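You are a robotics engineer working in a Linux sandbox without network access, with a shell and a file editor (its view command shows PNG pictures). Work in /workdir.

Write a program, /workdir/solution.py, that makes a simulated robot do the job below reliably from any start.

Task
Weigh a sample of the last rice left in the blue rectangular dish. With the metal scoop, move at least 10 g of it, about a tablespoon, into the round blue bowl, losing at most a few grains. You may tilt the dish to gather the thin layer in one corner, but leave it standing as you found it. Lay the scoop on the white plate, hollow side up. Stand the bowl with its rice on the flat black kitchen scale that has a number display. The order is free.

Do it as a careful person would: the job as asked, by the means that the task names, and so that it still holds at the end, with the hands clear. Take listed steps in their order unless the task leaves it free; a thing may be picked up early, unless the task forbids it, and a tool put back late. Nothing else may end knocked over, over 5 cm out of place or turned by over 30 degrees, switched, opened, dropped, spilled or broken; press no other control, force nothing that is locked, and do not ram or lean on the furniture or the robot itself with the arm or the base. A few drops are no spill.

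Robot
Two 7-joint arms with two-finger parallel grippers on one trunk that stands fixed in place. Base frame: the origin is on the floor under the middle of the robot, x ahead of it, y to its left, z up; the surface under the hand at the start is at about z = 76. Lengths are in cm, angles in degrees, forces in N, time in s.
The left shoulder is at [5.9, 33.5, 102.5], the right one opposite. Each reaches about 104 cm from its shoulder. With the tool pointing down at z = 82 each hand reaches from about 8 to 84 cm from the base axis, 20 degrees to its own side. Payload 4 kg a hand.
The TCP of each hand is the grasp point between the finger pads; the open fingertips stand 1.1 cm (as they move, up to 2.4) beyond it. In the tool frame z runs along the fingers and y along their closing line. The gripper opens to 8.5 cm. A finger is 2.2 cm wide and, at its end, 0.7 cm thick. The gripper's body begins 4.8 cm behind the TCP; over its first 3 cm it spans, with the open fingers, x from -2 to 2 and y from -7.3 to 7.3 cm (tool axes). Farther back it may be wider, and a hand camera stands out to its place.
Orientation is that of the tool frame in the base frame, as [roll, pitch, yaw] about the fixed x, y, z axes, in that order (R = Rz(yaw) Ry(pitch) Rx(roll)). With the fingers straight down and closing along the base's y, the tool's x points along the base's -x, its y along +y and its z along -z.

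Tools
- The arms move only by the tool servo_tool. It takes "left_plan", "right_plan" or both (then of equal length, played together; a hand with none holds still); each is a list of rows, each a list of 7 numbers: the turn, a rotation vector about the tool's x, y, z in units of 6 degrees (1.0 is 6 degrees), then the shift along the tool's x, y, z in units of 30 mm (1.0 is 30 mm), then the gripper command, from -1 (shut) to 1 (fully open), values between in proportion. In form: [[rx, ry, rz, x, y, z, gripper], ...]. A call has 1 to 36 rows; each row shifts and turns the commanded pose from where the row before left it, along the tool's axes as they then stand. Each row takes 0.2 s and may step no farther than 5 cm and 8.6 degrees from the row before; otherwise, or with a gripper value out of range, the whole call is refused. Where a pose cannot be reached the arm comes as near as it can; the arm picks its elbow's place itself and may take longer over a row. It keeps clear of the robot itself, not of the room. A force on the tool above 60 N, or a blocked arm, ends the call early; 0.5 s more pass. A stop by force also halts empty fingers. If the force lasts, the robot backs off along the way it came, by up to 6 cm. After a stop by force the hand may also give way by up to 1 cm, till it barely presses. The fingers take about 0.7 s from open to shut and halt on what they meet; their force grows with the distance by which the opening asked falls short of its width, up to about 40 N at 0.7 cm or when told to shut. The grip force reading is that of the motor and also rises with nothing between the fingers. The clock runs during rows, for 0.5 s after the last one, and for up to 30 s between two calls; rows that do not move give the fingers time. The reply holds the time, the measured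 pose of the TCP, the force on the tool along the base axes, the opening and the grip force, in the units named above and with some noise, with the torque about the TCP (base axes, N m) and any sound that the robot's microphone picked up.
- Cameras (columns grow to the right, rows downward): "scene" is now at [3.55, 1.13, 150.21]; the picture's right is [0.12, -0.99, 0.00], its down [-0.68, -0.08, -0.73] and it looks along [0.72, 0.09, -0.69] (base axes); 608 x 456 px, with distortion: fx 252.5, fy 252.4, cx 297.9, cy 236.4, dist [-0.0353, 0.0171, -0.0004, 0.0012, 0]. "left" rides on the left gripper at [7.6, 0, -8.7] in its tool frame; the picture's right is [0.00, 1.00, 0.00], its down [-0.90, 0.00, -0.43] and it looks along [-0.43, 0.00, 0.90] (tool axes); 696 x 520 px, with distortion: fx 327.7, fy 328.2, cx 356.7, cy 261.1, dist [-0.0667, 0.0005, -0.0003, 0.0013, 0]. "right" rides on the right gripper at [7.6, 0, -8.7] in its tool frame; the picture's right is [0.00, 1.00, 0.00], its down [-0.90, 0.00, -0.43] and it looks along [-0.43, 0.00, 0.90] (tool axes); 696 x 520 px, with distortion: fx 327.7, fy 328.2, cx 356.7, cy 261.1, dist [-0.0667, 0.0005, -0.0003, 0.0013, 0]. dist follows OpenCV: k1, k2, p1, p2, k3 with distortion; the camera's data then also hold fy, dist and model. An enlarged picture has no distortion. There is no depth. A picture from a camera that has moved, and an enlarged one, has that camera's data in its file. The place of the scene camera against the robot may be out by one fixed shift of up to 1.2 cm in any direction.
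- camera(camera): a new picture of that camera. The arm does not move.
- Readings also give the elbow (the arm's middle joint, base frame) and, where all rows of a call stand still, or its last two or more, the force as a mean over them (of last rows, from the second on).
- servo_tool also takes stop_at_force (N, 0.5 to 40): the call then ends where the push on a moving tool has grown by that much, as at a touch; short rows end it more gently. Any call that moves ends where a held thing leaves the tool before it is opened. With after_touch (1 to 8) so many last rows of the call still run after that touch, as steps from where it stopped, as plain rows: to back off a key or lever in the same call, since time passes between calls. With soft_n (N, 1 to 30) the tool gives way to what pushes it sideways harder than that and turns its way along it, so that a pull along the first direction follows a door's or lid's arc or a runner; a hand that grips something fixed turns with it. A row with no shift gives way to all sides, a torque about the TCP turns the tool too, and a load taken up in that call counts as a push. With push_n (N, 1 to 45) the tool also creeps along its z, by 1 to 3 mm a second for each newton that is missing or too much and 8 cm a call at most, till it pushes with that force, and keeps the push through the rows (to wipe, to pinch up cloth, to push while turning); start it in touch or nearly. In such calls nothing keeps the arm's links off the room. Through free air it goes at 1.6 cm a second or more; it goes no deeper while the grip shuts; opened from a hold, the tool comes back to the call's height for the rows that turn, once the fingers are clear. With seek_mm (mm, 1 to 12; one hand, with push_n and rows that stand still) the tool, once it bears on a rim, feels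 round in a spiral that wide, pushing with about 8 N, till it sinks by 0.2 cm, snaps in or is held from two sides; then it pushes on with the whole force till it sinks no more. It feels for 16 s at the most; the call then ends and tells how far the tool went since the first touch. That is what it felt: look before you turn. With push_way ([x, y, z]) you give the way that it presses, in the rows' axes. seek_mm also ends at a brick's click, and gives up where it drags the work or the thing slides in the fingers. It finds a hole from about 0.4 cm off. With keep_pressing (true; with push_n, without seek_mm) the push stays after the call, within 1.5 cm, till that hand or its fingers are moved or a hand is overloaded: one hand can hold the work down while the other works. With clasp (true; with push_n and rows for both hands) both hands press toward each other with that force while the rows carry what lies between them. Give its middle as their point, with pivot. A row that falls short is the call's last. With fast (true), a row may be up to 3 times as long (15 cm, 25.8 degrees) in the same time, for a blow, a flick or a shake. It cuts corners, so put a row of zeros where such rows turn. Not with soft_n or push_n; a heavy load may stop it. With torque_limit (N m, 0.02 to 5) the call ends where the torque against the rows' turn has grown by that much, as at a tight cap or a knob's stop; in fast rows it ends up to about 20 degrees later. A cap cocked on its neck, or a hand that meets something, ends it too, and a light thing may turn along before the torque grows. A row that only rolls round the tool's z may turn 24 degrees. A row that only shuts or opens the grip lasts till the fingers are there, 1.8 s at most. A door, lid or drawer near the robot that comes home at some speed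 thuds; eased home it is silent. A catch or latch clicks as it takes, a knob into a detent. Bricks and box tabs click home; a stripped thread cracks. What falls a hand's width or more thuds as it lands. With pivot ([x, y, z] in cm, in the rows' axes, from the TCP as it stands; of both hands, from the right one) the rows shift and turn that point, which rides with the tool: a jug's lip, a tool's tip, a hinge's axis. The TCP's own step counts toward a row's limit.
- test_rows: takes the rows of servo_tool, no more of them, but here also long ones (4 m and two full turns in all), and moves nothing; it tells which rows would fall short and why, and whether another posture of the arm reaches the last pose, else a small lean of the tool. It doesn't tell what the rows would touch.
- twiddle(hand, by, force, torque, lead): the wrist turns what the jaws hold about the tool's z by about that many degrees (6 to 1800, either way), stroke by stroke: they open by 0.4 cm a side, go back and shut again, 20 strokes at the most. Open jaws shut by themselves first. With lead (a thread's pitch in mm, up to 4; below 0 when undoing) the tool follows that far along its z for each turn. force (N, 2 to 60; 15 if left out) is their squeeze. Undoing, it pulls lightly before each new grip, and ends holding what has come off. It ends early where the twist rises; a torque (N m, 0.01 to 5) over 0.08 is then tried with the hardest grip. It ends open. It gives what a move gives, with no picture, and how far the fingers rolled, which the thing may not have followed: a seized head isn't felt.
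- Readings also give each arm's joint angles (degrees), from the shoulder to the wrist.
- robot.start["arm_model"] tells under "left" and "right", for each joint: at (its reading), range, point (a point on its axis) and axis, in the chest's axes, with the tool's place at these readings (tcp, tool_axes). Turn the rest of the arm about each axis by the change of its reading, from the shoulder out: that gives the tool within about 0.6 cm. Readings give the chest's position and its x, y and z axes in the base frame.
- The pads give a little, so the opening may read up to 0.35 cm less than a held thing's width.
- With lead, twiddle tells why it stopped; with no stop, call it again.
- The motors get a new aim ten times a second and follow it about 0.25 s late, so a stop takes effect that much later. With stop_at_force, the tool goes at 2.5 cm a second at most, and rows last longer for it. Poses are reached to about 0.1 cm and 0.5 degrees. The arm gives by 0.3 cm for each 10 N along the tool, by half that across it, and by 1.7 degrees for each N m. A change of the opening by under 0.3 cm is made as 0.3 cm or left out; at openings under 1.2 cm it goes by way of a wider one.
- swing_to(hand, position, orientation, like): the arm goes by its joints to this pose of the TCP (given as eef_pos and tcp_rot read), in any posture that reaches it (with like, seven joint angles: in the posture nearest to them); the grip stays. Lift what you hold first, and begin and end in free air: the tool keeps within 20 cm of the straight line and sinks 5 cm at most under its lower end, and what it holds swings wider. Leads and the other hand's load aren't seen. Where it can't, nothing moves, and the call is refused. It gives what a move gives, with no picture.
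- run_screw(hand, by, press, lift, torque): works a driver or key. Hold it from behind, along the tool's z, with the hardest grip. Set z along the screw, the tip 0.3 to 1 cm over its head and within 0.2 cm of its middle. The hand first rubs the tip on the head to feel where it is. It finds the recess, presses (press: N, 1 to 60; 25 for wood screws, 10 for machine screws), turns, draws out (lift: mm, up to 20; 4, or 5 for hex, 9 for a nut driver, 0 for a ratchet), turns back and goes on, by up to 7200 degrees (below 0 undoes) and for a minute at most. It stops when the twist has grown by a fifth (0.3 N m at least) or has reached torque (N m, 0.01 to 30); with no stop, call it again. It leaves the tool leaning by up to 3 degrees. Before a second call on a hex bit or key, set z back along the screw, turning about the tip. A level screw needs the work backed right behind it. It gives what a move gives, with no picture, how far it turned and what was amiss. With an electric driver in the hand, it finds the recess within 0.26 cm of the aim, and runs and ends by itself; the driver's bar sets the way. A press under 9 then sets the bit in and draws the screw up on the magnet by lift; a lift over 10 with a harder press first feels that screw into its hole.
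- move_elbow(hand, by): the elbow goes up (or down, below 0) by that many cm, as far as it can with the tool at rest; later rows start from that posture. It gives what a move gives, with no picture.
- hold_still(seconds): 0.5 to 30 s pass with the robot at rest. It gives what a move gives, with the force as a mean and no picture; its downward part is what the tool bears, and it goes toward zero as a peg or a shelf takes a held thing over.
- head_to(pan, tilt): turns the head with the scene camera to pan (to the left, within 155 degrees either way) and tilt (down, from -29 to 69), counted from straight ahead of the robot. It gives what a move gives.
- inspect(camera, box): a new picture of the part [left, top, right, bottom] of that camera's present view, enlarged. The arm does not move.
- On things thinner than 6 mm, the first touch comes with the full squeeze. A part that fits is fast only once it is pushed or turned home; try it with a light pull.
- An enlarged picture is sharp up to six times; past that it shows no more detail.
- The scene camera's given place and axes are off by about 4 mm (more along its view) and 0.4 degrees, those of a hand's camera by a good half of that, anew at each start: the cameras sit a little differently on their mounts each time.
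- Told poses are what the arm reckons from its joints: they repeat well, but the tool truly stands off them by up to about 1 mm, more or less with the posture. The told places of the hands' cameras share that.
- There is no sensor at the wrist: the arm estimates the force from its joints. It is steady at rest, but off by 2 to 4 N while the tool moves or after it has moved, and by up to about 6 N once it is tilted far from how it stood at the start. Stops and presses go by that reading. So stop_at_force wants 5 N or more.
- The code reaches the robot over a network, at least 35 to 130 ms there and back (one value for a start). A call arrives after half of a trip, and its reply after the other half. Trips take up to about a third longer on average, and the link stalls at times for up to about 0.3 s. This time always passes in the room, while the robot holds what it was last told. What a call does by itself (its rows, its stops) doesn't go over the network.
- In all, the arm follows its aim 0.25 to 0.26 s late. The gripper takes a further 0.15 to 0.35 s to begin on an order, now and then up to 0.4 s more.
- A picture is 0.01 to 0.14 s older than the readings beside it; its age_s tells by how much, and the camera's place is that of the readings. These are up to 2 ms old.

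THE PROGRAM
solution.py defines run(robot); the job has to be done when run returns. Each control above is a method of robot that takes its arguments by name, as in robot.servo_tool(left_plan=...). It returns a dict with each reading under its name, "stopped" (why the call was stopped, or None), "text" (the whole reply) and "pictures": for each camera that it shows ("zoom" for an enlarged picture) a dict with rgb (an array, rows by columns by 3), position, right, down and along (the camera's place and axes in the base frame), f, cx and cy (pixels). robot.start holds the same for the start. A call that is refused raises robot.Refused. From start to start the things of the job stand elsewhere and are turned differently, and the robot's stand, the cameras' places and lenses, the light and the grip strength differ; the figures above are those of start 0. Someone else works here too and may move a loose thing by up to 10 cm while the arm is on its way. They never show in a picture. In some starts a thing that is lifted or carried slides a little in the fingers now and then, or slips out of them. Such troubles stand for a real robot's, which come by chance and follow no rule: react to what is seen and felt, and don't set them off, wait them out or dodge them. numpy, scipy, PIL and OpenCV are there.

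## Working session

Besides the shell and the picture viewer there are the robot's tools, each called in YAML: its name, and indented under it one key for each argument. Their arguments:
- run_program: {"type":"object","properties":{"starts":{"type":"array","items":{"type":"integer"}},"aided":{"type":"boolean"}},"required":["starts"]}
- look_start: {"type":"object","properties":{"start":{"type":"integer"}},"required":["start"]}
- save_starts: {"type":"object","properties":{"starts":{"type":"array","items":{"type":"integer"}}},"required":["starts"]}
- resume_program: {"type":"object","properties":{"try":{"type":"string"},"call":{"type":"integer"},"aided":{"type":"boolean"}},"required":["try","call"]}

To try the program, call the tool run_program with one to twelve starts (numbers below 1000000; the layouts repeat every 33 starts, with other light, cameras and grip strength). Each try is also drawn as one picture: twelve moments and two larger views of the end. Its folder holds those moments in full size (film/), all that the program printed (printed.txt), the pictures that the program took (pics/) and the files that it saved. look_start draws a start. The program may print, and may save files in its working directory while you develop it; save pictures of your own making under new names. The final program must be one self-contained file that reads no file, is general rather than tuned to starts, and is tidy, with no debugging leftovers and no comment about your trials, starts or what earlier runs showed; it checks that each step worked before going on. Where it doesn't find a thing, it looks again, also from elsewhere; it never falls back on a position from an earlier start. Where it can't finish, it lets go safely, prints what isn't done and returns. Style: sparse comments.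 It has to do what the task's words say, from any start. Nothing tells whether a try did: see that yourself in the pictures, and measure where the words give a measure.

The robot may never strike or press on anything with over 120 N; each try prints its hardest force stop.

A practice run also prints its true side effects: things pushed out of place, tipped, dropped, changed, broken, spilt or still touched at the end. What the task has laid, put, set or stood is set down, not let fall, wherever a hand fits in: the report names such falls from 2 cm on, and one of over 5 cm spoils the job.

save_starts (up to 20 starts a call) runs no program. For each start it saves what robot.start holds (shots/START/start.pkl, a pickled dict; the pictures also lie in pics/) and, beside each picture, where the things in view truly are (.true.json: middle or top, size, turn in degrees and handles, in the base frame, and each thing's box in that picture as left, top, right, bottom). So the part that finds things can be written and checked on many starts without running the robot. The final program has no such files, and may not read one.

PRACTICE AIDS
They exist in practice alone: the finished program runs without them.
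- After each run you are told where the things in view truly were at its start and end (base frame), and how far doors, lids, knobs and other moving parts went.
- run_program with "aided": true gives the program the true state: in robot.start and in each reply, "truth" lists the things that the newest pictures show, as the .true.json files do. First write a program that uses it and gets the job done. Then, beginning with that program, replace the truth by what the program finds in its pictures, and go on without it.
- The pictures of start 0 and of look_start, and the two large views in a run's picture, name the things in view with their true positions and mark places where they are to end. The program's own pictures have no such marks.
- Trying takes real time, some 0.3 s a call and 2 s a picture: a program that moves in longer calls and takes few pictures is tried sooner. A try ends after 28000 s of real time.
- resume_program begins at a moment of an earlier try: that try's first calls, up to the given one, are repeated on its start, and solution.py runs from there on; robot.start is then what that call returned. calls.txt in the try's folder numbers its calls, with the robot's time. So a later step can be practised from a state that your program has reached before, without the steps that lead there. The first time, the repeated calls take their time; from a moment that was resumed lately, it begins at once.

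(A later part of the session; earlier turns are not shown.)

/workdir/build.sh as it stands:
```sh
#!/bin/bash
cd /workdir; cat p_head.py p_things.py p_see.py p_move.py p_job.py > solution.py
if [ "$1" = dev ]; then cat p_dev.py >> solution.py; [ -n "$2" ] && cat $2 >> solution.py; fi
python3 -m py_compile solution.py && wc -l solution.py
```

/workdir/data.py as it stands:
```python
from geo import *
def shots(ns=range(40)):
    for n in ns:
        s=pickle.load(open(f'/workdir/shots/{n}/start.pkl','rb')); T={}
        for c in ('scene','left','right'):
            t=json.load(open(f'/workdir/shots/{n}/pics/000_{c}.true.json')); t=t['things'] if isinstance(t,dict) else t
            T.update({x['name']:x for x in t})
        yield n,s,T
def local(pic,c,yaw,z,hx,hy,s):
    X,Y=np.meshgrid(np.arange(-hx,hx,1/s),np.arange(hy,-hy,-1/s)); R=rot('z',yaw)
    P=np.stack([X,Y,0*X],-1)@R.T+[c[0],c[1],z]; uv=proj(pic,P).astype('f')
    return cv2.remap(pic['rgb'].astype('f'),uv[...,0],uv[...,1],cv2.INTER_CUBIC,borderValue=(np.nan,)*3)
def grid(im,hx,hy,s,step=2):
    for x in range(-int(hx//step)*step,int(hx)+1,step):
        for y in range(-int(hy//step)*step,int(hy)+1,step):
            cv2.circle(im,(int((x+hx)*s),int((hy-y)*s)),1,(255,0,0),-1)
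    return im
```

```bash
cd /workdir && cat p_job.py
```

```text
# ---------------------------------------------------------------- the job

AJAR = 0.15
CLEAR = 12.5
PLATE_FLOOR = 0.8
PAN = np.array([1.8, 0.0, 1.8])
PARKED = hand_pose((44, -52, 104), -50)
SCOOP_SHAPE = np.vstack([box_corners((0, 4.5, 9, 13.4), (-3.8, 3.8), [0]), box_corners(np.linspace(-8.7, 13.4, 9), [0], [2])])
HAND_SHAPE = np.vstack([box_corners((-1.1, 1.1), (-3.3, 3.3), (2.1, 0)), box_corners((-1.9, 1.9), (-4.6, 4.6), [-3]),
                        box_corners((-2, 2), (-6.6, 6.6), (-5.5, -8)), box_corners((-4, 4), (-3, 3), (-12, -16))])
FINGERTIPS = box_corners((-1.1, 1.1), (-1.8, 1.8), [2.3])

# One stroke: the lip's place along the dish, its height over the table, and the scoop's pitch.
STROKE = [(-3, 3, 42), (-2.5, 0.5, 42), (0, 0.5, 34), (3, 0.5, 27), (6, 0.5, 20), (8.4, 0.5, 16), (8.2, 1.2, 14),
          (8.2, 3, 10), (8.2, 5, 8)]
LANES = (-0.5, -2.8, -1.5)

# Square cm of visible rice: worth a trip to the bowl, carried in all, and in the bowl for well over 10 g.
SOME_RICE, ENOUGH_CARRIED, ENOUGH_IN_BOWL = 4.0, 14.0, 22.0


def lip_at(frame, x, y, z, pitch):
    return frame @ shift(x, y, z) @ turn("y", pitch) @ shift(*-LIP)


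def rolled(frame, z, angle, slope=50):
    """The scoop with its lip at height z, rolled about a sloping axis through the lip."""
    return frame @ shift(0, 0, z) @ turn("y", slope) @ turn("x", -angle) @ turn("y", -27.6) @ shift(*-LIP)


def gap_to_box(frame, half, points):
    return norm(np.maximum(np.abs(apply(inv(frame), points)[..., :2]) - half, 0), axis=-1).min()


def outline_block(thing, pose):
    rim = np.vstack([curve for curve, _ in thing.curves(None)])
    return apply(pose, np.vstack([rim, rim * [0.6, 0.6, 0]]))


def lies_flat(scoop):
    return scoop[2, 3] < TABLE + 0.7 and abs(scoop[2, 0]) < 0.09


class Job:
    def __init__(self, robot):
        self.robot = robot
        self.arms = Arms(robot)
        self.places = {}
        self.grip = None            # the scoop's pose in the left hand
        self.first_grip = None
        self.camera_error = np.eye(4)
        self.hold = None            # the bowl's pose in the right hand
        self.strokes = 0
        self.load = 0.0
        self.carried = 0.0

    # ---- finding things

    def spot(self, view, thing, anywhere=False):
        """Update the thing's place from a view; False if it does not show there."""
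        known = self.places.get(thing.name)
        free = view.free.copy()
        for other in {PLATE.name: (DISH, BOWL, SCALE), BOWL.name: (DISH,), SCALE.name: (DISH, BOWL)}.get(thing.name, ()):
            if other.name in self.places:
                view.hide(outline_block(other, self.places[other.name]), 2 * (thing is not BOWL))
        if anywhere or known is None:
            box = (44, view.eye[1] - 48), (88, view.eye[1] + 48)
        else:
            box = known[:2, 3] - 12, known[:2, 3] + 12
        fit, enough = find(view, thing, *box), thing.enough
        if known is not None:
            same = fit_on_table(view, thing, *known[:2, 3], yaw_of(known))
            if same.score > fit.score - 0.05 and same.seen > 0.3 and apart(same.pose, known)[0] < 1.2:
                fit, enough = same, enough * min(1, 0.45 + same.seen)
            if thing.name in ASKEW and (fit.score < enough or known[2, 3] > TABLE + 0.5):
                askew = best_of(find(view, way, known[:2, 3] - 14, known[:2, 3] + 14) for way in ASKEW[thing.name])
                if askew.score > max(fit.score + 0.05, thing.enough + 0.03):
                    fit = askew
        view.free = free
        if fit.score >= enough:
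            self.places[thing.name] = fit.pose
        return fit.score >= enough

    def search(self, hand, thing):
        """Look for the thing from above, from several places."""
        known = self.places.get(thing.name)
        x, y = (62, SHOULDER[hand][1]) if known is None else known[:2, 3]
        for dx, dy in ((0, 0), (0, 16), (0, -16), (9, 0), (-7, 0)):
            view = self.view_from_above(hand, x + dx, y + dy)
            if self.spot(view, thing, anywhere=True):
                return view
        raise Setback(f"the {thing.name} was not found")

    def view_from_above(self, hand, x, y):
        self.rise(hand, TABLE + 16)
        self.arms.move(hand, self.arms.overlook(hand, x, y, 100 if hand == "left" else -70), by_joints=True)
        return self.look_past_scoop() if hand == "left" and self.grip is not None else self.arms.look(hand)

    def rise(self, hand, height=TABLE + 24):
        tool = self.arms.pose(hand)
        if tool[2, 3] < height - 1:
            self.arms.move(hand, shift(0, 0, height - tool[2, 3]) @ tool)

    def survey(self):
        arms = self.arms
        arms.play({hand: arms.route(hand, [arms.overlook(hand, 62, y, yaw)], by_joints=True)
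                   for hand, y, yaw in (("left", 32, 4), ("right", -22, 0))})
        views = {hand: arms.look(hand) for hand in SHOULDER}
        for hand, thing in (("left", DISH), ("right", SCALE), ("right", BOWL), ("left", SCOOP), ("left", PLATE)):
            if not self.spot(views[hand], thing) and not (thing is DISH and self.spot(views["right"], thing)):
                self.search(hand, thing)
        self.spot(views["right"], BAR)

    # ---- taking the scoop

    def gap(self, points):
        """How far the points stay from the dish and the plate, sideways, where they are not above them."""
        gaps = [20.0]
        low = points[points[:, 2] < TABLE + 6.8]
        if len(low):
            gaps += [gap_to_box(self.places[DISH.name], half, low) for half in ((10.6, 9), (13, 5))]
        low = points[points[:, 2] < TABLE + 2.6]
        if len(low):
            gaps.append(norm(low[:, :2] - self.places[PLATE.name][:2, 3], axis=1).min() - 10)
        return min(gaps)

    def working_grasp(self, scoop):
        """The hand's pose on the handle, slanting from behind, or None where the arm cannot get there."""
        for lean in range(52, 43, -1):
            tool = hand_pose((scoop @ PINCH)[:3, 3], yaw_of(scoop) + 180, lean) @ shift(0, 0, -0.8)
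            if wrist_reach("left", tool) > 25.3:
                usable = lies_flat(scoop) and -100 < yaw_of(scoop) < 70 and wrist_reach("left", tool) < 66
                return tool if usable and self.gap(apply(tool, HAND_SHAPE)) > 0.3 else None
        return None

    def close_on_scoop(self, grasp_for):
        """Come down on the handle and shut; False if the scoop turned out to lie elsewhere."""
        arms = self.arms
        before = self.places[SCOOP.name]
        tool = grasp_for(before)
        arms.fingers["left"] = AJAR
        arms.play({"left": arms.route("left", [shift(0.5, 0, 14) @ tool, shift(0, 0, 5) @ tool], by_joints=True),
                   "right": arms.route("right", [PARKED], by_joints=True)})
        if not self.spot(arms.look("left"), SCOOP):
            self.search("left", SCOOP)
            return False
        scoop = self.places[SCOOP.name]
        if norm(apply(scoop, PINCH[:3, 3]) - apply(before, PINCH[:3, 3])) > 2 or apart(level(scoop), level(before))[1] > 12:
            self.rise("left", tool[2, 3] + 14)
            return False
        better = grasp_for(scoop)
        tool = level(scoop) @ inv(level(before)) @ tool if better is None else better
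        if arms.move("left", shift(0, 0, 2.8) @ tool, tool, cm=2, stop_at_force=10):
            arms.move("left", shift(0, 0, 0.3) @ arms.pose("left"))
        if not 1.1 < arms.set_fingers("left", SHUT) < 2.7:
            raise Setback("the fingers missed the scoop's handle")
        self.grip = self.first_grip = inv(arms.pose("left")) @ scoop
        self.load = 0.0
        return True

    def take_scoop(self):
        for _ in range(6):
            if self.working_grasp(self.places[SCOOP.name]) is None:
                self.turn_scoop_round()
            elif self.close_on_scoop(self.working_grasp):
                self.learn_camera_error()
                self.arms.move("left", shift(0.3, 0, 13) @ self.arms.pose("left"), cm=3)
                return
        raise Setback("the scoop could not be taken")

    def learn_camera_error(self):
        """The scoop still lies on the table, so any height or pitch seen in it is the camera's error."""
        self.camera_error = np.eye(4)
        self.look_past_scoop()
        tool = self.arms.pose("left")
        seen = tool @ self.grip
        levelling = motion([*seen[:2, 3], TABLE + SCOOP.rest[2, 3], *swing(seen[:3, 0], seen[:3, 0] * [1, 1, 0])])
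        true = levelling @ shift(*-seen[:3, 3]) @ seen
        cm, degrees = apart(seen, true)
        if cm < 0.6 and degrees < 3:
            self.camera_error = inv(tool) @ true @ inv(seen) @ tool
        self.grip = self.first_grip = self.camera_error @ self.grip

    def free_places(self):
        """Places between the dish and the plate where the scoop could lie ready for the working grasp, best first."""
        dish = self.places[DISH.name]
        middle = apply(self.places[SCOOP.name], (2.3, 0, 0))
        rated = []
        for yaw in range(-60, 21, 20):
            options = []
            for x in dish[0, 3] + np.arange(-3, 6, 2):
                for y in dish[1, 3] + np.arange(17, 45, 1.5):
                    place = standing(x, y, yaw) @ shift(-2.3, 0, 0) @ SCOOP.rest
                    gap = self.gap(apply(place, SCOOP_SHAPE))
                    in_row = apply(place, SCOOP_SHAPE)[:, 0].max() < dish[0, 3] + 13
                    tool = self.working_grasp(place) if gap > 1 and in_row else None
                    if tool is not None:
                        gap = min(gap, self.gap(apply(tool, HAND_SHAPE)), 4)
                        options.append((0.1 * np.hypot(x - middle[0], y - middle[1]) + 0.01 * abs(yaw + 20) - 2 * gap
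                                        + max(0, 31 - wrist_reach("left", tool)), place))
            rated += sorted(options, key=lambda option: option[0])[:1]
        return [place for _, place in sorted(rated, key=lambda option: option[0])]

    def turn_scoop_round(self):
        """Take the scoop from straight above and lay it down again with its handle toward the arm."""
        def from_above(scoop):
            return hand_pose(apply(scoop, (-1.9, 0, 2.05)) + 0.7 * UP, yaw_of(scoop) + side)

        now = self.places[SCOOP.name]
        for place in self.free_places():
            for side in (180, 0):
                if self.arms.can_reach("left", from_above(now), from_above(place)):
                    if self.close_on_scoop(from_above):
                        self.first_grip = inv(from_above(place)) @ place
                        self.arms.move("left", shift(0, 0, 9) @ self.arms.pose("left"), cm=2.5)
                        self.look_past_scoop()
                        self.lay_scoop_at(place)
                    return
        raise Setback("there is no room to turn the scoop round")

    # ---- putting the scoop down

    def laying_pose(self, place):
        """The hand's pose that lays the scoop there; much sag or twist is left to the table to take out."""
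        pinch = (self.grip @ PINCH)[:3, 3]
        usual = place @ inv(self.first_grip)
        slip = Rotation.from_matrix((self.first_grip @ inv(self.grip))[:3, :3]).as_rotvec(degrees=True)
        tool = usual @ motion([0, 0, 0, *slip * min(1, 10 / (norm(slip) + 1e-9))])
        tool[:3, 3] += (place @ PINCH)[:3, 3] - apply(tool, pinch)
        return shift(0, 0, max(0.05, place[2, 3] + 0.2 - apply(tool, FINGERTIPS)[:, 2].min())) @ tool

    def lay_scoop_at(self, place):
        """Any turning is done toward the table's front, away from the appliances."""
        def drawn_back(tool):
            return shift(min(0, self.places[DISH.name][0, 3] - 2 - apply(tool, middle)[0]), 0, 0) @ tool

        middle = apply(self.grip, (2.3, 0, 1.5))
        above = shift(0, 0, 9) @ self.laying_pose(place)
        self.arms.move("left", drawn_back(self.arms.pose("left")))
        self.arms.move("left", drawn_back(above), above, degrees=7, about=middle, by_joints=True)
        self.look_past_scoop()
        self.put_scoop_down(place)

    def put_scoop_down(self, place):
        arms = self.arms
        tool = self.laying_pose(place)
        arms.move("left", shift(0, 0, 2) @ tool, cm=2)
        arms.move("left", tool, cm=0.5, stop_at_force=12)
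        arms.set_fingers("left", AJAR)
        self.grip = None
        self.places[SCOOP.name] = place
        arms.move("left", shift(0, 0, 4) @ tool, shift(0, 0, 12) @ tool, cm=3)
        fit = fit_held_scoop(arms.look("left"), place)
        if fit.score < 0.62 or fit.pose[2, 2] < 0.8:
            raise Setback("the scoop does not lie as it was put down")
        self.places[SCOOP.name] = shift(*fit.pose[:2, 3], place[2, 3]) @ turn("z", yaw_of(fit.pose)) @ SCOOP.rest

    def place_on_plate(self):
        x, y = self.places[PLATE.name][:2, 3]
        options = [standing(x, y, yaw) @ shift(-4.8, 0, PLATE_FLOOR) @ SCOOP.rest for yaw in range(-70, 11, 10)]
        return min(options, key=lambda place: abs(wrist_reach("left", place @ inv(self.first_grip)) - 40))

    def lay_scoop(self):
        if self.grip is None:
            self.take_scoop()
        self.hover(PLATE, lambda: shift(0, 0, 10) @ self.laying_pose(self.place_on_plate()) @ self.grip, by_joints=True)
        self.put_scoop_down(self.place_on_plate())
        view = self.view_from_above("left", *self.places[PLATE.name][:2, 3])
        scoop = self.places[SCOOP.name]
        view.hide(apply(scoop, SCOOP_SHAPE + [0, 0, 1.5]), 4)
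        self.spot(view, PLATE)
        if norm((apply(scoop, (4.8, 0, 0)) - self.places[PLATE.name][:3, 3])[:2]) > 3.5:
            raise Setback("the scoop is not on the plate")

    # ---- scooping and pouring

    def carry(self, *poses, **options):
        self.arms.move("left", *(pose @ inv(self.grip) for pose in poses), about=apply(self.grip, LIP), **options)

    def look_past_scoop(self):
        """Measure how the scoop sits in the fingers, and give the view with the scoop blanked out."""
        if self.arms.opening("left") < 0.9:
            raise Setback("the scoop slipped out of the fingers")
        view = self.arms.look("left")
        fit = fit_held_scoop(view, view.tool @ inv(self.camera_error) @ self.grip)
        if fit.score < 0.6:
            raise Setback("the scoop is not seen in the fingers")
        self.grip = self.camera_error @ inv(view.tool) @ fit.pose
        view.load = grain_area(view, fit.pose @ shift(11.4, 0, 0.6), 3, 3.5, lambda x, y: (x < 1) & (np.abs(y) < 2.2))
        view.hide(apply(fit.pose, np.vstack([SCOOP_RIM, box_corners((0, 14), (-2.6, 2.6), (0, 2))])), 6)
        view.hide(apply(fit.pose, box_corners((-8.7, 0), (-1.2, 1.2), [2.3])), 6)
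        return view

    def wait_over_dish(self):
        self.carry(lip_at(self.dish_frame(), -4, -1, CLEAR, 20), cm=3, by_joints=not self.load)

    def hover(self, thing, pose_for, **options):
        """Bring the scoop over the thing until a look from there finds both as they were expected."""
        for _ in range(5):
            self.carry(pose_for(), **options)
            if self.spot(self.look_past_scoop(), thing):
                lip = apply(self.arms.pose("left") @ self.grip, LIP)
                if norm((lip - apply(pose_for(), LIP))[:2]) < 2.5:
                    return
            elif thing is BOWL:
                self.wait_over_dish()
                self.search("right", BOWL)
                self.arms.move("right", PARKED, by_joints=True)
            else:
                self.search("left", thing)
        raise Setback(f"the scoop could not be brought over the {thing.name}")

    def dish_frame(self):
        """On the table under the dish's middle, with x along the dish toward the robot's right."""
        dish = self.places[DISH.name]
        return standing(*dish[:2, 3], -90 + wrap(2 * (yaw_of(dish) + 90)) / 2)

    def too_near_press(self, point):
        """How far to draw back a lip at that point so that the scoop's side clears the sandwich press's handle."""
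        if BAR.name not in self.places:
            return np.clip(point[0] - self.places[DISH.name][0, 3] - 0.5, 0, 3)
        x, y, _ = apply(inv(self.places[BAR.name]), point)
        return np.clip(x + 6.3, 0, 3) * (abs(y) < 20)

    def dig(self):
        """One stroke along the dish's floor, which gathers the rice against the far end."""
        lane = LANES[self.strokes % len(LANES)]
        self.hover(DISH, lambda: lip_at(self.dish_frame(), 0, lane, CLEAR, 24), by_joints=True)
        cm, degrees = apart(self.grip @ PINCH, self.first_grip @ PINCH)
        if cm > 1.8 or degrees > 22:
            for place in self.free_places()[:1]:
                self.lay_scoop_at(place)
                return
        self.strokes += 1
        dish = self.dish_frame()
        lane = min(lane, -self.too_near_press(dish[:3, 3]))
        path = [lip_at(dish, x, lane, z, pitch) for x, z, pitch in STROKE]
        self.carry(path[0], cm=2.5)
        self.carry(*path[1:], cm=0.8, degrees=3)
        self.carry(lip_at(dish, 7.5, lane, CLEAR, 8), cm=1.5)
        view = self.look_past_scoop()
        self.load = view.load if view.load >= SOME_RICE else 0.0
        self.spot(view, BOWL)

    def pouring_frame(self):
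        """On the table under the bowl, clear of the press, with x pointing away from the dish as reach allows."""
        spot = self.places[BOWL.name][:3, 3] + [0, -1.2, 0]
        spot[0] -= self.too_near_press(spot)
        x, y, _ = spot - self.places[DISH.name][:3, 3] - [-2, 15, 0]
        first = np.clip(np.degrees(np.arctan2(y, x)), -100, -60)
        for yaw in np.arange(first, -45, 4):
            frame = standing(*spot[:2], yaw)
            if wrist_reach("left", rolled(frame, 0, 175) @ inv(self.grip)) < 62:
                break
        return frame

    def pour(self):
        """The rice clings until the scoop is past upright, which the arm reaches by rolling it round its lip."""
        self.hover(BOWL, lambda: lip_at(self.pouring_frame(), 0, 0, CLEAR, 8), cm=2, degrees=4)
        frame = self.pouring_frame()
        self.carry(*(rolled(frame, 6.5 - angle / 90, angle) for angle in range(0, 176, 25)), cm=3)
        self.carry(rolled(frame, 6.5, 175, 40), rolled(frame, 9.5, 175, 18), cm=2, degrees=4)
        remains = self.look_past_scoop().load
        self.carry(rolled(frame, CLEAR, 175))
        if remains > self.load / 2:
            raise Setback("the rice did not leave the scoop")
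        self.carried += self.load
        self.load = 0.0

    def rice_in_bowl(self):
        """Square cm of rice in the bowl, seen by the right hand while the scoop waits over the dish."""
        self.wait_over_dish()
        view = self.search("right", BOWL)
        self.spot(view, SCALE)
        self.spot(view, BAR)
        return grain_area(view, self.places[BOWL.name] @ shift(0, 0, 1.8), 7, 7, lambda x, y: np.hypot(x, y) < 5.2)

    def move_rice(self):
        for _ in range(16):
            if self.grip is None:
                self.take_scoop()
            if not self.load and self.strokes < 8:
                self.dig()
            if self.load:
                self.pour()
                if self.carried > ENOUGH_CARRIED:
                    if self.rice_in_bowl() > ENOUGH_IN_BOWL:
                        return
                    self.arms.move("right", PARKED, by_joints=True)
        raise Setback("too little rice reached the bowl")

    # ---- the bowl

    def way_out(self):
        """The shortest slide that takes the bowl from under the sandwich press's handle."""
        centre = self.places[BOWL.name][:3, 3]
        if centre[2] > TABLE + 0.5:
            return np.zeros(3)
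        if BAR.name not in self.places:
            return np.array([min(0, self.places[DISH.name][0, 3] - 3 - centre[0]), 0, 0])

        def cost(step):
            at = centre + step
            bar = gap_to_box(self.places[BAR.name] @ shift(2.6, 0, 0), (4, 11.5), at) - 7.5
            dish = min(gap_to_box(self.places[DISH.name], half, at) for half in ((10.6, 9), (13, 4.5))) - 7.5
            scale = gap_to_box(self.places[SCALE.name], (11, 8.5), at) - 5.6
            return norm(step) + 10 * (max(0, 1.2 - bar) + max(0, 0.5 - dish) + max(0, 0.5 - scale))

        return min((np.array([x, y, 0]) for x in np.arange(-10, 0.1, 0.5) for y in np.arange(-6, 0.1, 0.5)), key=cost)

    def take_bowl(self):
        arms = self.arms
        grasp = RIM @ turn("y", -17) @ hand_pose((0, 0, 0), -90)
        arms.fingers["right"] = AJAR
        for _ in range(5):
            before = self.places[BOWL.name]
            arms.move("right", before @ grasp @ shift(0, 0, -14), before @ grasp @ shift(0, 0, -6), by_joints=True)
            if not self.spot(arms.look("right"), BOWL):
                self.search("right", BOWL)
            elif apart(before, self.places[BOWL.name])[0] < 1.5:
                break
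        else:
            raise Setback("the bowl could not be taken")
        bowl = self.places[BOWL.name]
        arms.move("right", bowl @ grasp @ shift(0, 0, -4), bowl @ grasp, cm=2)
        if not 0.4 < arms.set_fingers("right", SHUT) < 2.4:
            raise Setback("the fingers missed the bowl's rim")
        self.hold = inv(arms.pose("right")) @ bowl
        out = shift(*self.way_out())
        del self.places[BOWL.name]
        self.carry_bowl(shift(0, 0, 0.25) @ out @ bowl, self.bowl_aloft(*(out @ bowl)[:2, 3]), cm=1.2)

    def bowl_aloft(self, x, y):
        """The bowl sags in the fingers, so it is carried with its far side turned up a little."""
        return shift(x, y, TABLE + 4.5) @ RIM @ turn("y", -6) @ inv(RIM)

    def carry_bowl(self, *poses, **options):
        self.arms.move("right", *(pose @ inv(self.hold) for pose in poses), **options)

    def look_past_bowl(self):
        view = self.arms.look("right")
        fit = fit_held_bowl(view, view.tool @ self.hold)
        if self.arms.opening("right") < 0.4 or fit.score < 0.55:
            raise Setback("the bowl is not seen in the fingers")
        self.hold = inv(view.tool) @ fit.pose
        view.hide(apply(fit.pose, np.vstack([ring(7.5, 6.8), ring(7, 4), ring(4, 0)])), 6)
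        return view

    def bring_bowl_over_scale(self):
        for _ in range(5):
            pan = apply(self.places[SCALE.name], PAN)
            x, y = (self.arms.pose("right") @ self.hold)[:2, 3]
            self.carry_bowl(self.bowl_aloft(min(x, pan[0]), pan[1] + np.clip(y - pan[1], -4, 4)),
                            self.bowl_aloft(*pan[:2]), cm=2.5)
            if not self.spot(self.look_past_bowl(), SCALE):
                self.carry_bowl(shift(-3, 0, 12) @ self.bowl_aloft(*pan[:2]), cm=2.5)
                self.spot(self.look_past_bowl(), SCALE, anywhere=True)
            elif norm(apply(self.places[SCALE.name], PAN) - pan) < 1.5:
                return
        raise Setback("the scale was not found under the bowl")

    def put_bowl_down(self, point):
        arms = self.arms
        self.carry_bowl(shift(*point + 1.2 * UP), cm=1.5)
        self.carry_bowl(shift(*point - 0.3 * UP), cm=0.5, stop_at_force=9)
        arms.set_fingers("right", AJAR)
        self.hold = None
        self.places[BOWL.name] = shift(*point)
        arms.move("right", arms.pose("right") @ shift(0, 0, -12))

    def weigh(self):
        if self.hold is None:
            self.take_bowl()
        self.bring_bowl_over_scale()
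        self.put_bowl_down(apply(self.places[SCALE.name], PAN))
        self.spot(self.search("right", BOWL), SCALE)
        bowl = self.places[BOWL.name]
        if norm(bowl[:3, 3] - apply(self.places[SCALE.name], PAN)) > 3 or bowl[2, 2] < 0.99:
            raise Setback("the bowl does not stand on the scale")

    # ---- setbacks

    def regroup(self):
        """See what the hands still hold and lift them clear."""
        arms = self.arms
        if self.grip is not None and arms.set_fingers("left", SHUT) < 0.9:
            scoop = arms.pose("left") @ self.grip
            self.places[SCOOP.name] = standing(*scoop[:2, 3], yaw_of(scoop)) @ shift(0, 0, 1)
            self.grip, self.load = None, 0.0
            arms.fingers["left"] = AJAR
            self.search("left", SCOOP)
        if self.hold is not None and arms.set_fingers("right", SHUT) < 0.4:
            self.places[BOWL.name] = standing(*(arms.pose("right") @ self.hold)[:2, 3]) @ shift(0, 0, 1)
            self.hold = None
            arms.fingers["right"] = AJAR
            self.search("right", BOWL)
        for hand, held in (("left", self.grip), ("right", self.hold)):
            if held is None and arms.fingers[hand] == SHUT:
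                arms.set_fingers(hand, AJAR)
            if held is None or hand == "left":
                self.rise(hand)

    def let_go(self):
        """Put down whatever is still held."""
        if self.grip is not None:
            self.lay_scoop_at((self.free_places() + [self.place_on_plate()])[0])
        if self.hold is not None:
            pan = apply(self.places[SCALE.name], PAN)
            self.carry_bowl(self.bowl_aloft(*pan[:2]), cm=2.5)
            self.put_bowl_down(pan)

    def attempt(self, step, tries=4):
        for _ in range(tries):
            try:
                step()
                return True
            except Setback as setback:
                print(f"Setback: {setback}.")
            try:
                self.regroup()
            except Setback as setback:
                print(f"Setback: {setback}.")
        return False


def run(robot):
    job = Job(robot)
    if not job.attempt(job.survey, 2):
        print("Not done: any of the job, as not all of its things were found.")
        return
    if not job.attempt(job.move_rice, 5):
        print("Not done: moving 10 g of rice into the bowl.")
    if not job.attempt(job.lay_scoop):
        print("Not done: laying the scoop on the plate.")
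    if not job.attempt(job.weigh):
        print("Not done: standing the bowl on the scale.")
    job.attempt(job.let_go, 2)
```

```bash
cd /workdir && cat p_dev.py; cat dry.py; cat dryall.sh
```

```text
# ================================================================ DEV ONLY
import glob as _glob, pickle as _pk, time as _tm, sys as _sys
np.set_printoptions(precision=2, suppress=True, linewidth=200)
_D = {'n': 0, 'truth': {}, 'clock': 0}
_NAMES = {'dish': 'oven dish', 'bowl': 'cereal bowl', 'plate': 'side plate', 'scale': 'kitchen scale', 'scoop': 'flour scoop'}
class _Proxy:
    def __init__(s, r):
        s._r = r; s.start = r.start; s.Refused = r.Refused; s._old = None
        if globals().get('_REPLAY'):
            s._old = _glob.glob('/workdir/runs/%s_*' % _REPLAY[0])[0]; s.start = _pk.load(open(s._old + '/start.pkl', 'rb'))
        _pk.dump(dict(s.start), open('start.pkl', 'wb'))
    def __getattr__(s, name):
        f = getattr(s._r, name)
        def call(**kw):
            _D['n'] += 1; fn = '%s%03d.pkl' % ('c' if name in ('camera', 'inspect') else 's', _D['n'])
            if s._old and _D['n'] <= _REPLAY[1]: r = _pk.load(open(s._old + '/' + fn, 'rb'))
            else:
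                try: r = f(**kw)
                except s.Refused as e: r = {'refused': str(e)}
            _pk.dump(dict(r), open(fn, 'wb'))
            if 'refused' in r: print('#%d %s REFUSED %s' % (_D['n'], name, r['refused'])); raise s.Refused(r['refused'])
            t = r.get('truth')
            if t: _D['truth'] = {x['name']: x for x in (t['things'] if isinstance(t, dict) else t)}
            who = '/'.join(fr.f_code.co_name for fr in (_sys._getframe(k) for k in (4, 3, 2)) if fr.f_code.co_name not in ('move', 'play', 'look', 'carry', 'call', 'w'))
            if name == 'servo_tool':
                for h in ('left', 'right'):
                    if h + '_plan' in kw:
                        print('#%d t=%.1f %s %s rows=%d' % (_D['n'], r['clock'], who, h, len(kw[h + '_plan'])), r[h + '_eef_pos'], 'F', r[h + '_ft_force'], 'op', r[h + '_opening'], r[h + '_gripper_force'], [int(a) for a in r[h + '_joint angles']], r['stopped'] or '')
                if r['stopped'] or 'out of reach' in r['text'] or 'sound' in r['text'] or 'heard' in r['text']: print('   TEXT', r['text'][:500].replace('\n', ' | '))
            elif name in ('camera', 'inspect'):
                print('#%d %s %s' % (_D['n'], who, kw))
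            else: print('#%d %s' % (_D['n'], name), r.get('text', '')[:200])
            return r
        return call
def _wrap(owner, name, show):
    f = owner[name] if isinstance(owner, dict) else getattr(owner, name)
    def w(*a, **k):
        r = f(*a, **k); show(r, *a, **k); return r
    owner.__setitem__(name, w) if isinstance(owner, dict) else setattr(owner, name, w)
def _show_find(f, view, thing, low, high):
    t = _D['truth'].get(_NAMES.get(thing.name))
    c = apply(level(f.pose), (2.25, 0.45, 0)) if thing.name == 'scoop' else f.pose[:3, 3]
    print('    find %s %.2f seen %.2f' % (thing.name, f.score, f.seen), c[:2], '%.0f' % yaw_of(f.pose), ('err', c[:2] - t['centre'][:2], t['yaw'], t['tilt']) if t else '')
def _show_held(f, view, expected):
    D = inv(expected @ PINCH) @ f.pose @ PINCH; t = _D['truth'].get('flour scoop')
    c = apply(f.pose @ inv(SCOOP.rest), [[2.25, 0.45, 2.07], [-4.35, 0.4, 2.5]])
    print('    held %.2f' % f.score, D[:3, 3], Rotation.from_matrix(D[:3, :3]).as_rotvec(degrees=True).round(1), 'lip', apply(f.pose, LIP), ('err', c[0] - t['centre'], c[1] - t['handles'][0], t['centre']) if t else '')
_wrap(globals(), 'find', _show_find); _wrap(globals(), 'fit_held_scoop', _show_held)
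_wrap(globals(), 'fit_held_bowl', lambda f, v, e: print('    heldbowl %.2f' % f.score, apply(f.pose, (0, 0, 3.4)), np.degrees(f.pose[:2, 2]), _D['truth'].get('cereal bowl')))
_wrap(globals(), 'grain_area', lambda r, *a, **k: print('    grain %.1f' % r))
_wrap(Job, 'spot', lambda r, s, v, th, **k: print('    spot', th.name, r, s.places[th.name][:2, 3] if r else ''))
_run = run
def run(robot):
    p = _Proxy(robot)
    try: (globals().get('_experiment') or _run)(p)
    except Exception:
        import traceback; print(traceback.format_exc())
    print('END')
    try:
        p.inspect(camera='scene', box=[330, 130, 608, 338])
    except Exception as e: print(e)
import sys,pickle,numpy as np
import solution as S
from solution import *
from data import shots
from kin import Kin
np.set_printoptions(precision=1,suppress=True,linewidth=200)
def tp(th,T):
    k={'dish':'oven dish','bowl':'cereal bowl','plate':'side plate','scale':'kitchen scale','scoop':'flour scoop','sandwich press handle':'sandwich press plate'}[th.name]
    if k not in T:
        d=np.array(T['oven dish']['centre']); print('   (no truth for',k,')')
        return standing(*(d[:2]+{'scale':(6,-48),'plate':(2,47),'sandwich press handle':(7,-14)}[th.name]))
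    t=T[k]; c=t['centre']
    if th is BAR: return standing(*t['handles'][0][:2])
    if th is SCOOP: return standing(c[0],c[1],t['yaw']+180)@shift(-2.25,-0.45,0)@SCOOP.rest
    return standing(c[0],c[1],0 if th in (BOWL,PLATE) else t['yaw']+(90 if th is SCALE else 0))
HAND=np.vstack([HAND_SHAPE,box_corners((6,9.5),(-2.5,2.5),(-8,-11)),box_corners((-4.5,4.5),(-4.5,4.5),(-22,-31,-35))])
class Fake:
    class Refused(Exception): pass
    def __init__(s,st,T):
        s.start=st; s.T=T; s.K={h:Kin(st,h) for h in SHOULDER}; s.q={h:np.array(st[h+'_joint angles'],float) for h in SHOULDER}
        s.cmd={h:s.K[h].fk(s.q[h]) for h in SHOULDER}; s.op={h:8.5 for h in SHOULDER}; s.t=0; s.notes={}; s.pl={th.name:tp(th,T) for th in (DISH,BOWL,PLATE,SCALE,SCOOP,BAR)}
        s.start=dict(st,**s.read()); s.held={}
    def read(s):
        r={'stopped':None,'text':''}
        for h in SHOULDER:
            P=s.K[h].fk(s.q[h]); r[h+'_eef_pos']=P[:3,3]; r[h+'_tcp_rot']=Rotation.from_matrix(P[:3,:3]).as_euler('xyz',degrees=True); r[h+'_opening']=s.op[h]; r[h+'_joint angles']=s.q[h]
        return r
    def who(s):
        f=sys._getframe(2); n=[]
        while f: 
            if isinstance(f.f_locals.get('self'),Job) and f.f_code.co_name not in('carry','attempt','carry_bowl','<genexpr>'): n.append(f.f_code.co_name)
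            f=f.f_back
        return '/'.join(n[:2][::-1])
    def note(s,k,v,lo):
        if v<lo: k=(s.who(),k); s.notes[k]=min(s.notes.get(k,99),round(v,1))
    def check(s,h,P):
        sets={'hand':apply(P,HAND)}
        if h in s.held and h=='left': sets['scoop']=apply(P@s.held[h],np.vstack([SCOOP_RIM,box_corners(np.linspace(0,13,8),[0],[0])]))
        for nm,p in sets.items():
            def box(c,half,top): return max(0,0) + np.min(np.maximum(np.max(np.abs(p[:,:2]-c[:2])-half,1),p[:,2]-top))
            s.note(nm+'-table',p[:,2].min()-76,-0.3 )
            if 'slow cooker' in s.T: s.note(nm+'-cooker',box(np.array(s.T['slow cooker']['centre']),(14,17),99),1.5)
            b=s.pl[BAR.name][:3,3]; s.note(nm+'-bar',box(b+[2,0,0],(3.4,11.5),85.9),1.2); s.note(nm+'-press',box(b+[18,0,0],(14,15),88),1.2)
            if nm=='hand':
                e=apply(s.pl['dish'],np.vstack([c for c,_ in DISH_CURVES])); d=p[:,None]-e[None]; d[...,2]=np.maximum(d[...,2],0); s.note('hand-dish',norm(d,axis=2).min(),0.6)
                if h=='left': s.note(nm+'-bowl',np.min(np.maximum(norm(p[:,:2]-s.pl['bowl'][:2,3],axis=1)-7.5,p[:,2]-82.8)),1)
    def go(s,h,plan,real):
        q=s.q[h]; P=s.K[h].fk(q); worst=0
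        for r in plan:
            if real: assert norm(r[:3])*6<8.6 and norm(r[3:6])*3<=5
            P0=P; P=P@motion([*np.array(r[3:6])*3,*np.array(r[:3])*6]); n=2 if real else 10
            for k in range(1,n+1):
                q,e=s.K[h].ln(P0@motion(np.array([*np.array(r[3:6])*3,*np.array(r[:3])*6])*k/n),q,8); worst=max(worst,e)
            if real:
                s.check(h,P); s.note('bend',abs(q[5]) if abs(q[4])>50 else 99,15); s.note('j5 left',175-abs(q[4]),75); s.note('j4 left',145-q[3],1); s.note('j7 left',175-abs(q[6]),3)
        return q,worst
    def test_rows(s,**k):
        (n,p),=k.items(); assert len(p)<=36
        return {'text':'every row is in reach' if s.go(n[:-5],p,False)[1]<0.5 else 'no'}
    def servo_tool(s,**k):
        for h in SHOULDER:
            p=k.get(h+'_plan')
            if p:
                assert len(p)<=36
                s.q[h],e=s.go(h,p,True); s.note('reach',-e,-0.4); g=p[-1][6]; nm={'left':'scoop','right':'bowl'}[h]; P=s.K[h].fk(s.q[h])
                if g==-1 and h not in s.held: s.held[h]=inv(P)@s.pl[nm]
                if h in s.held: s.pl[nm]=P@s.held[h]
                if g!=-1: s.held.pop(h,None)
                s.op[h]=(2.05 if h=='left' else 1.15) if g==-1 else 4.25*(g+1)
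                if V: print(s.who(),h,len(p),P[:3,3],s.q[h].round(),round(e,1))
        s.t+=0.2*max(len(p) for n,p in k.items() if n.endswith('plan'))+0.6
        return s.read()
class DV:
    def hide(s,*a): pass
def look(self,h):
    v=DV(); v.tool=self.pose(h); return v
def spot(self,view,th,anywhere=False):
    self.places[th.name]=self.robot.pl[th.name]; return True
Arms.look=look; Job.spot=spot
S.fit_held_scoop=S.fit_held_bowl=lambda v,e:Fit(e,0.9,1)
def ga(v,f,hx,*a): return 33 if hx==7 else 9 if f[2,2]>0 else 0
S.grain_area=ga
V=len(sys.argv)>2
for n,st,T in shots(eval(sys.argv[1])):
    f=Fake(st,T)
    if MOVE:=__import__('os').environ.get('MOVE'):
        nm,dx,dy=MOVE.split(','); f.pl[nm]=shift(float(dx),float(dy),0)@f.pl[nm]
    print('==',n,'scoop',f.pl['scoop'][:2,3],round(yaw_of(f.pl['scoop'])),'dish',f.pl['dish'][:2,3],'bowl',f.pl['bowl'][:2,3],'plate',f.pl['plate'][:2,3],'bar',f.pl[BAR.name][:2,3],flush=True)
    run(f); print('   t=%.0f'%f.t,'; '.join('%s %s %s'%(*k,v) for k,v in f.notes.items()),flush=True)
cd /workdir; (python3 dry.py "range(0,17)" > d1.txt 2>&1 & python3 dry.py "range(17,33)" > d2.txt 2>&1; wait); cat d1.txt d2.txt | grep -v "no truth" | uniq | sed 's/move_rice\///g' | cut -c1-${1:-330}
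```

```bash
cd /workdir && nproc && ./build.sh dev && ls runs && cat kin.py cm.py cz.py
```

```text
2
1151 solution.py
003_start6
004_start6
005_start11
005_start7
005_start8
006_start7
007_start7
008_start7
009_start7
010_start7
011_start7
012_start7
013_start7
import numpy as np, pickle
from lib0 import *
class Kin:
    def __init__(s,start,h):
        m=start['arm_model'][h]; c=np.array(start['chest position'])
        s.at=np.array(m['at']); s.rng=np.array(m['range']); s.pt=np.array(m['point'])+c; s.ax=np.array(m['axis']); s.ax/=np.linalg.norm(s.ax,axis=1)[:,None]
        s.T0=mk(Rot.from_matrix(np.array(m['tool_axes']).T).as_matrix(),np.array(m['tcp'])+c)
    def fk(s,q,jac=False):
        T=np.eye(4); P=[];A=[]
        Rs=Rot.from_rotvec(s.ax*np.radians(q-s.at)[:,None]).as_matrix()
        for i in range(7):
            P.append(T[:3,:3]@s.pt[i]+T[:3,3]); A.append(T[:3,:3]@s.ax[i])
            T=T@mk(Rs[i],s.pt[i]-Rs[i]@s.pt[i])
        T=T@s.T0
        if jac:
            P=np.array(P);A=np.array(A)
            return T,np.vstack([np.cross(A,T[:3,3]-P).T,A.T*20]),P
        return T
    def ik(s,G,q,it=60):
        q=np.array(q,float); mid=s.rng.mean(1); half=(s.rng[:,1]-s.rng[:,0])/2
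        for k in range(it):
            T,J,P=s.fk(q,True)
            e=np.r_[G[:3,3]-T[:3,3],20*Rot.from_matrix(G[:3,:3]@T[:3,:3].T).as_rotvec()]
            u=(q-mid)/half; w=1/(1+200*np.abs(u)**16)
            Jw=J*w; Ji=(w[:,None]*J.T)@np.linalg.inv(Jw@J.T+0.3*np.eye(6))
            d=Ji@e+(np.eye(7)-Ji@J)@(-0.15*u**9)*(k<it-10)
            d*=min(1,0.25/(np.abs(d).max()+1e-9))
            q=np.clip(q+np.degrees(d),s.rng[:,0],s.rng[:,1])
            if np.linalg.norm(e)<0.02 and np.abs(d).max()<2e-3: break
        return q,np.linalg.norm(e)
    def ln(s,G,q,it=4):
        q=np.array(q,float)
        for k in range(it+1):
            T,J,_=s.fk(q,True); e=np.r_[G[:3,3]-T[:3,3],20*Rot.from_matrix(G[:3,:3]@T[:3,:3].T).as_rotvec()]
            if k==it or np.linalg.norm(e)<0.02: break
            w=np.ones(7)
            for _ in range(3):
                d=(w[:,None]*J.T)@np.linalg.solve((J*w)@J.T+0.1*np.eye(6),e); n=q+np.degrees(d)
                out=((n<s.rng[:,0])|(n>s.rng[:,1]))&(w>0.5)
                if not out.any(): break
                w[out]=1e-4
            d*=min(1,0.3/(np.abs(d).max()+1e-9))
            q=np.clip(q+np.degrees(d),*s.rng.T)
        return q,np.linalg.norm(e)
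    def follow(s,q,*Ts):
        A=s.fk(q); worst=0
        for B in Ts:
            for C in between(A,B):
                q,e=s.ik(C,q,25); worst=max(worst,e)
            A=B
        return q,worst
S0=pickle.load(open('/workdir/shots/0/start.pkl','rb'))
KL,KR=Kin(S0,'left'),Kin(S0,'right')
if __name__=='__main__':
    np.set_printoptions(precision=1,suppress=True)
    print(KR.fk(np.array([-57.0, 24.7, -70.1, 85.6, 23.0, 85.6, 167.0])))
    print(KL.follow(KL.at,aim(rot('y',25.5)@DOWN,[60,27,78],26)))
    print(KL.follow(KL.at,aim(rot('z',-90)@rot('y',-35)@DOWN,[60,27,78],30)))
    print(KL.follow(KL.at,aim(rot('z',90)@rot('y',-35)@DOWN,[60,27,78],30)))
    print(KL.follow(KL.at,mk(rot('z',90)@DOWN,[50,27,100])))
    print(KR.follow(KR.at,mk(rot('z',90)@DOWN,[50,-27,100])))
    print(KL.follow(KL.at,mk(rot('z',-90)@DOWN,[50,27,100])))
import sys,glob,pickle,numpy as np,cv2,os
# usage: cm.py run n1 n2 ... : montage of pickled camera replies
run=glob.glob('/workdir/runs/%s*'%sys.argv[1])[0]
fs=sorted(glob.glob(run+'/**/c[0-9][0-9][0-9].pkl',recursive=True))
if len(sys.argv)>2: fs=[f for f in fs if str(int(f[-7:-4])) in sys.argv[2:]]
ims=[]
for f in fs:
    r=pickle.load(open(f,'rb')); im=np.ascontiguousarray(list(r['pictures'].values())[0]['rgb']); im=cv2.resize(im,(696,520))
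    cv2.putText(im,f[-7:-4],(5,25),0,0.9,(255,0,0),2); ims.append(im)
c=2 if len(ims)<=4 else 3 if len(ims)<=9 else 4
while len(ims)%c: ims.append(ims[0]*0)
M=np.vstack([np.hstack(ims[i:i+c]) for i in range(0,len(ims),c)])
if M.shape[1]>1800: M=cv2.resize(M,None,fx=1800/M.shape[1],fy=1800/M.shape[1],interpolation=cv2.INTER_AREA)
cv2.imwrite('/workdir/v/a.png',M[...,::-1])
import sys,glob,pickle,numpy as np,cv2
# usage: cz.py run x0 y0 x1 y1 n1 n2 ... : crops
run=glob.glob('/workdir/runs/%s*'%sys.argv[1])[0]; x0,y0,x1,y1=map(int,sys.argv[2:6]); ims=[]
for n in sys.argv[6:]:
    r=pickle.load(open(run+'/c%03d.pkl'%int(n),'rb')); im=np.ascontiguousarray(list(r['pictures'].values())[0]['rgb'][y0:y1,x0:x1]); k=560/(x1-x0)
    im=cv2.resize(im,None,fx=k,fy=k,interpolation=cv2.INTER_CUBIC); cv2.putText(im,n,(5,25),0,0.9,(255,0,0),2); ims.append(im)
c=min(3,len(ims))
while len(ims)%c: ims.append(ims[0]*0)
cv2.imwrite('/workdir/v/a.png',np.vstack([np.hstack(ims[i:i+c]) for i in range(0,len(ims),c)])[...,::-1])
```

run_program:
  starts: [5]
  aided: true

```text
start 5: the program ran to its end; ended at 411 s after 212 calls; force stops 0; side effects: spilled 9 ml or g; something was spilt; picture: runs/014_start5/film.png
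truly, at the start (base frame, cm): flour scoop middle [63.8, 29.3, 78.1], turned 25.0 degrees; oven dish middle [59.0, 7.0, 79.0], turned 90.0 degrees; cereal bowl middle [61.8, -22.2, 79.4], turned -175.0 degrees; side plate middle [60.2, 56.0, 77.0], turned 50.0 degrees; kitchen scale pan top [66.6, -41.0, 77.8], turned -90.0 degrees; kitchen scale middle [64.8, -41.0, 76.9], turned -90.0 degrees; kitchen scale tare button middle [56.2, -46.5, 77.9], slid to -0.0 (shut 0.0, open 0.2); sandwich press plate middle [82.1, -7.0, 85.3], turned to -0.0 degrees (shut 0.0, open 100.0); slow cooker heat dial middle [76.1, 41.0, 81.2], turned to 210.0 degrees (shut 210.0, open 0.0); sandwich press middle [84.4, -7.0, 79.4], turned -90.0 degrees; rice tub middle [84.8, -41.0, 82.0], turned -90.0 degrees; slow cooker lid middle [89.1, 41.0, 96.5], turned -90.0 degrees
truly, at the end (base frame, cm): flour scoop middle [57.5, 57.1, 78.9], turned 158.0 degrees; oven dish middle [59.0, 7.0, 79.0], turned 90.0 degrees; cereal bowl middle [67.1, -41.0, 81.2], turned -174.0 degrees; side plate middle [60.2, 56.0, 77.0], turned 50.0 degrees; kitchen scale pan top [66.6, -41.0, 77.8], turned -90.0 degrees; kitchen scale tare button middle [56.2, -46.5, 77.9], slid to -0.0 (shut 0.0, open 0.2); kitchen scale middle [64.8, -41.0, 76.9], turned -90.0 degrees; rice tub middle [84.8, -41.0, 82.0], turned -90.0 degrees; induction plate heat dial middle [66.6, 81.1, 79.7], turned to 210.0 degrees (shut 210.0, open 0.0); slow cooker heat dial middle [76.1, 41.0, 81.2], turned to 210.0 degrees (shut 210.0, open 0.0); sandwich press switch middle [70.7, -18.0, 78.8], turned to -7.0 degrees (shut -7.0, open 7.0)
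truly, parts that move: kitchen scale tare button slides from 0 (shut) to 2 (open) mm: -0 at the start, -0 to -0 on the way, -0 at the end; sandwich press plate turns from 0 (shut) to 100 (open) degrees: -0 at the start, -0 to -0 on the way, -0 at the end; slow cooker heat dial turns from 210 (shut) to 0 (open) degrees: 210 at the start, 210 to 210 on the way, 210 at the end; sandwich press switch turns from -7 (shut) to 7 (open) degrees: -7 at the start, -7 to -7 on the way, -7 at the end; induction plate heat dial turns from 210 (shut) to 0 (open) degrees: 210 at the start, 210 to 210 on the way, 210 at the end
)
#197 t=392.1  left rows=10 [50.62, 58.51, 110.9] F [-0.8, -1.0, 1.2] op 4.93 0.0 [-53, 21, -24, 72, -2, 76, 113] 
#198 view_from_above {'camera': 'left'}
    find plate 0.72 seen 0.82 [60.44 55.85] 0 ('err', array([ 0.24, -0.15]), 50.0, 0)
    spot plate True [60.41 55.85]
#199 t=394.8  right rows=9 [52.85, -22.12, 87.4] F [0.6, -1.9, -0.1] op 4.93 0.0 [24, 25, 11, 112, -1, 25, 76] 
#200 take_bowl {'camera': 'right'}
    find bowl 0.96 seen 0.85 [ 61.71 -22.02] 0 ('err', array([-0.09,  0.18]), -175.0, 0)
    spot bowl True [ 61.72 -22.02]
#201 t=397.0  right rows=4 [54.6, -21.96, 81.8] F [1.2, 0.4, -0.4] op 4.93 0.1 [22, 34, 9, 112, -1, 18, 76] 
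#202 t=398.4 take_bowl/set_fingers right rows=1 [54.66, -22.04, 81.89] F [1.7, -1.6, 1.5] op 1.12 39.9 [22, 33, 9, 112, -1, 17, 76] 
#203 t=400.5  right rows=8 [52.57, -25.58, 86.32] F [0.9, -0.2, -4.6] op 1.12 39.3 [20, 24, 10, 121, 0, 12, 78] 
#204 t=402.9  right rows=9 [59.63, -40.98, 86.39] F [0.8, 0.4, -4.2] op 1.12 39.5 [-16, 31, -7, 108, -1, 17, 102] 
#205 look_past_bowl {'camera': 'right'}
    heldbowl 0.85 [ 66.97 -40.84  84.47] [-4.95  0.3 ] {'name': 'cereal bowl', 'centre': [67.0, -40.9, 84.6], 'size': [15.0, 14.8, 6.8], 'yaw': -173.0, 'tilt': 5, 'foot_top_z': [80.5, 88.8]}
    find scale 0.84 seen 0.61 [ 64.99 -41.05] -1 ('err', array([ 0.19, -0.05]), -90.0, 0)
    spot scale True [ 64.99 -41.01]
#206 t=404.6  right rows=2 [59.6, -41.0, 84.86] F [0.9, -0.2, -3.5] op 1.12 39.8 [-14, 34, -5, 104, 0, 23, 100] 
#207 t=405.7  right rows=3 [59.81, -41.04, 83.55] F [0.5, -0.8, -1.5] op 1.12 39.8 [-14, 35, -6, 104, 0, 21, 100] 
#208 t=407.1 put_bowl_down/set_fingers right rows=1 [59.81, -41.03, 83.43] F [1.4, -0.6, 0.6] op 4.84 0.1 [-14, 35, -6, 104, 0, 21, 100] 
#209 t=409.0  right rows=3 [55.92, -41.03, 94.71] F [1.1, 0.1, -1.4] op 4.84 0.1 [-18, 21, -8, 103, -1, 36, 100] 
#210 t=410.4  right rows=4 [57.6, -45.22, 111.48] F [0.3, 0.8, -0.1] op 4.84 0.0 [-28, 22, -13, 69, -5, 77, 129] 
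#211 view_from_above {'camera': 'right'}
    find bowl 0.78 seen 1.00 [ 67.75 -40.76] 0 ('err', array([0.65, 0.24]), -174.0, 0)
    find bowl 1.00 seen 1.00 [ 67.4  -40.93] 0 ('err', array([0.3 , 0.07]), -174.0, 0)
    find bowl 1.00 seen 1.00 [ 67.15 -40.93] 0 ('err', array([0.05, 0.07]), -174.0, 0)
    spot bowl True [ 67.4  -40.93]
    find scale 0.87 seen 0.77 [ 64.95 -40.88] -0 ('err', array([0.15, 0.12]), -90.0, 0)
    spot scale True [ 64.95 -40.93]
END
#212 <module>/run {'camera': 'scene', 'box': [330, 130, 608, 338]}
```

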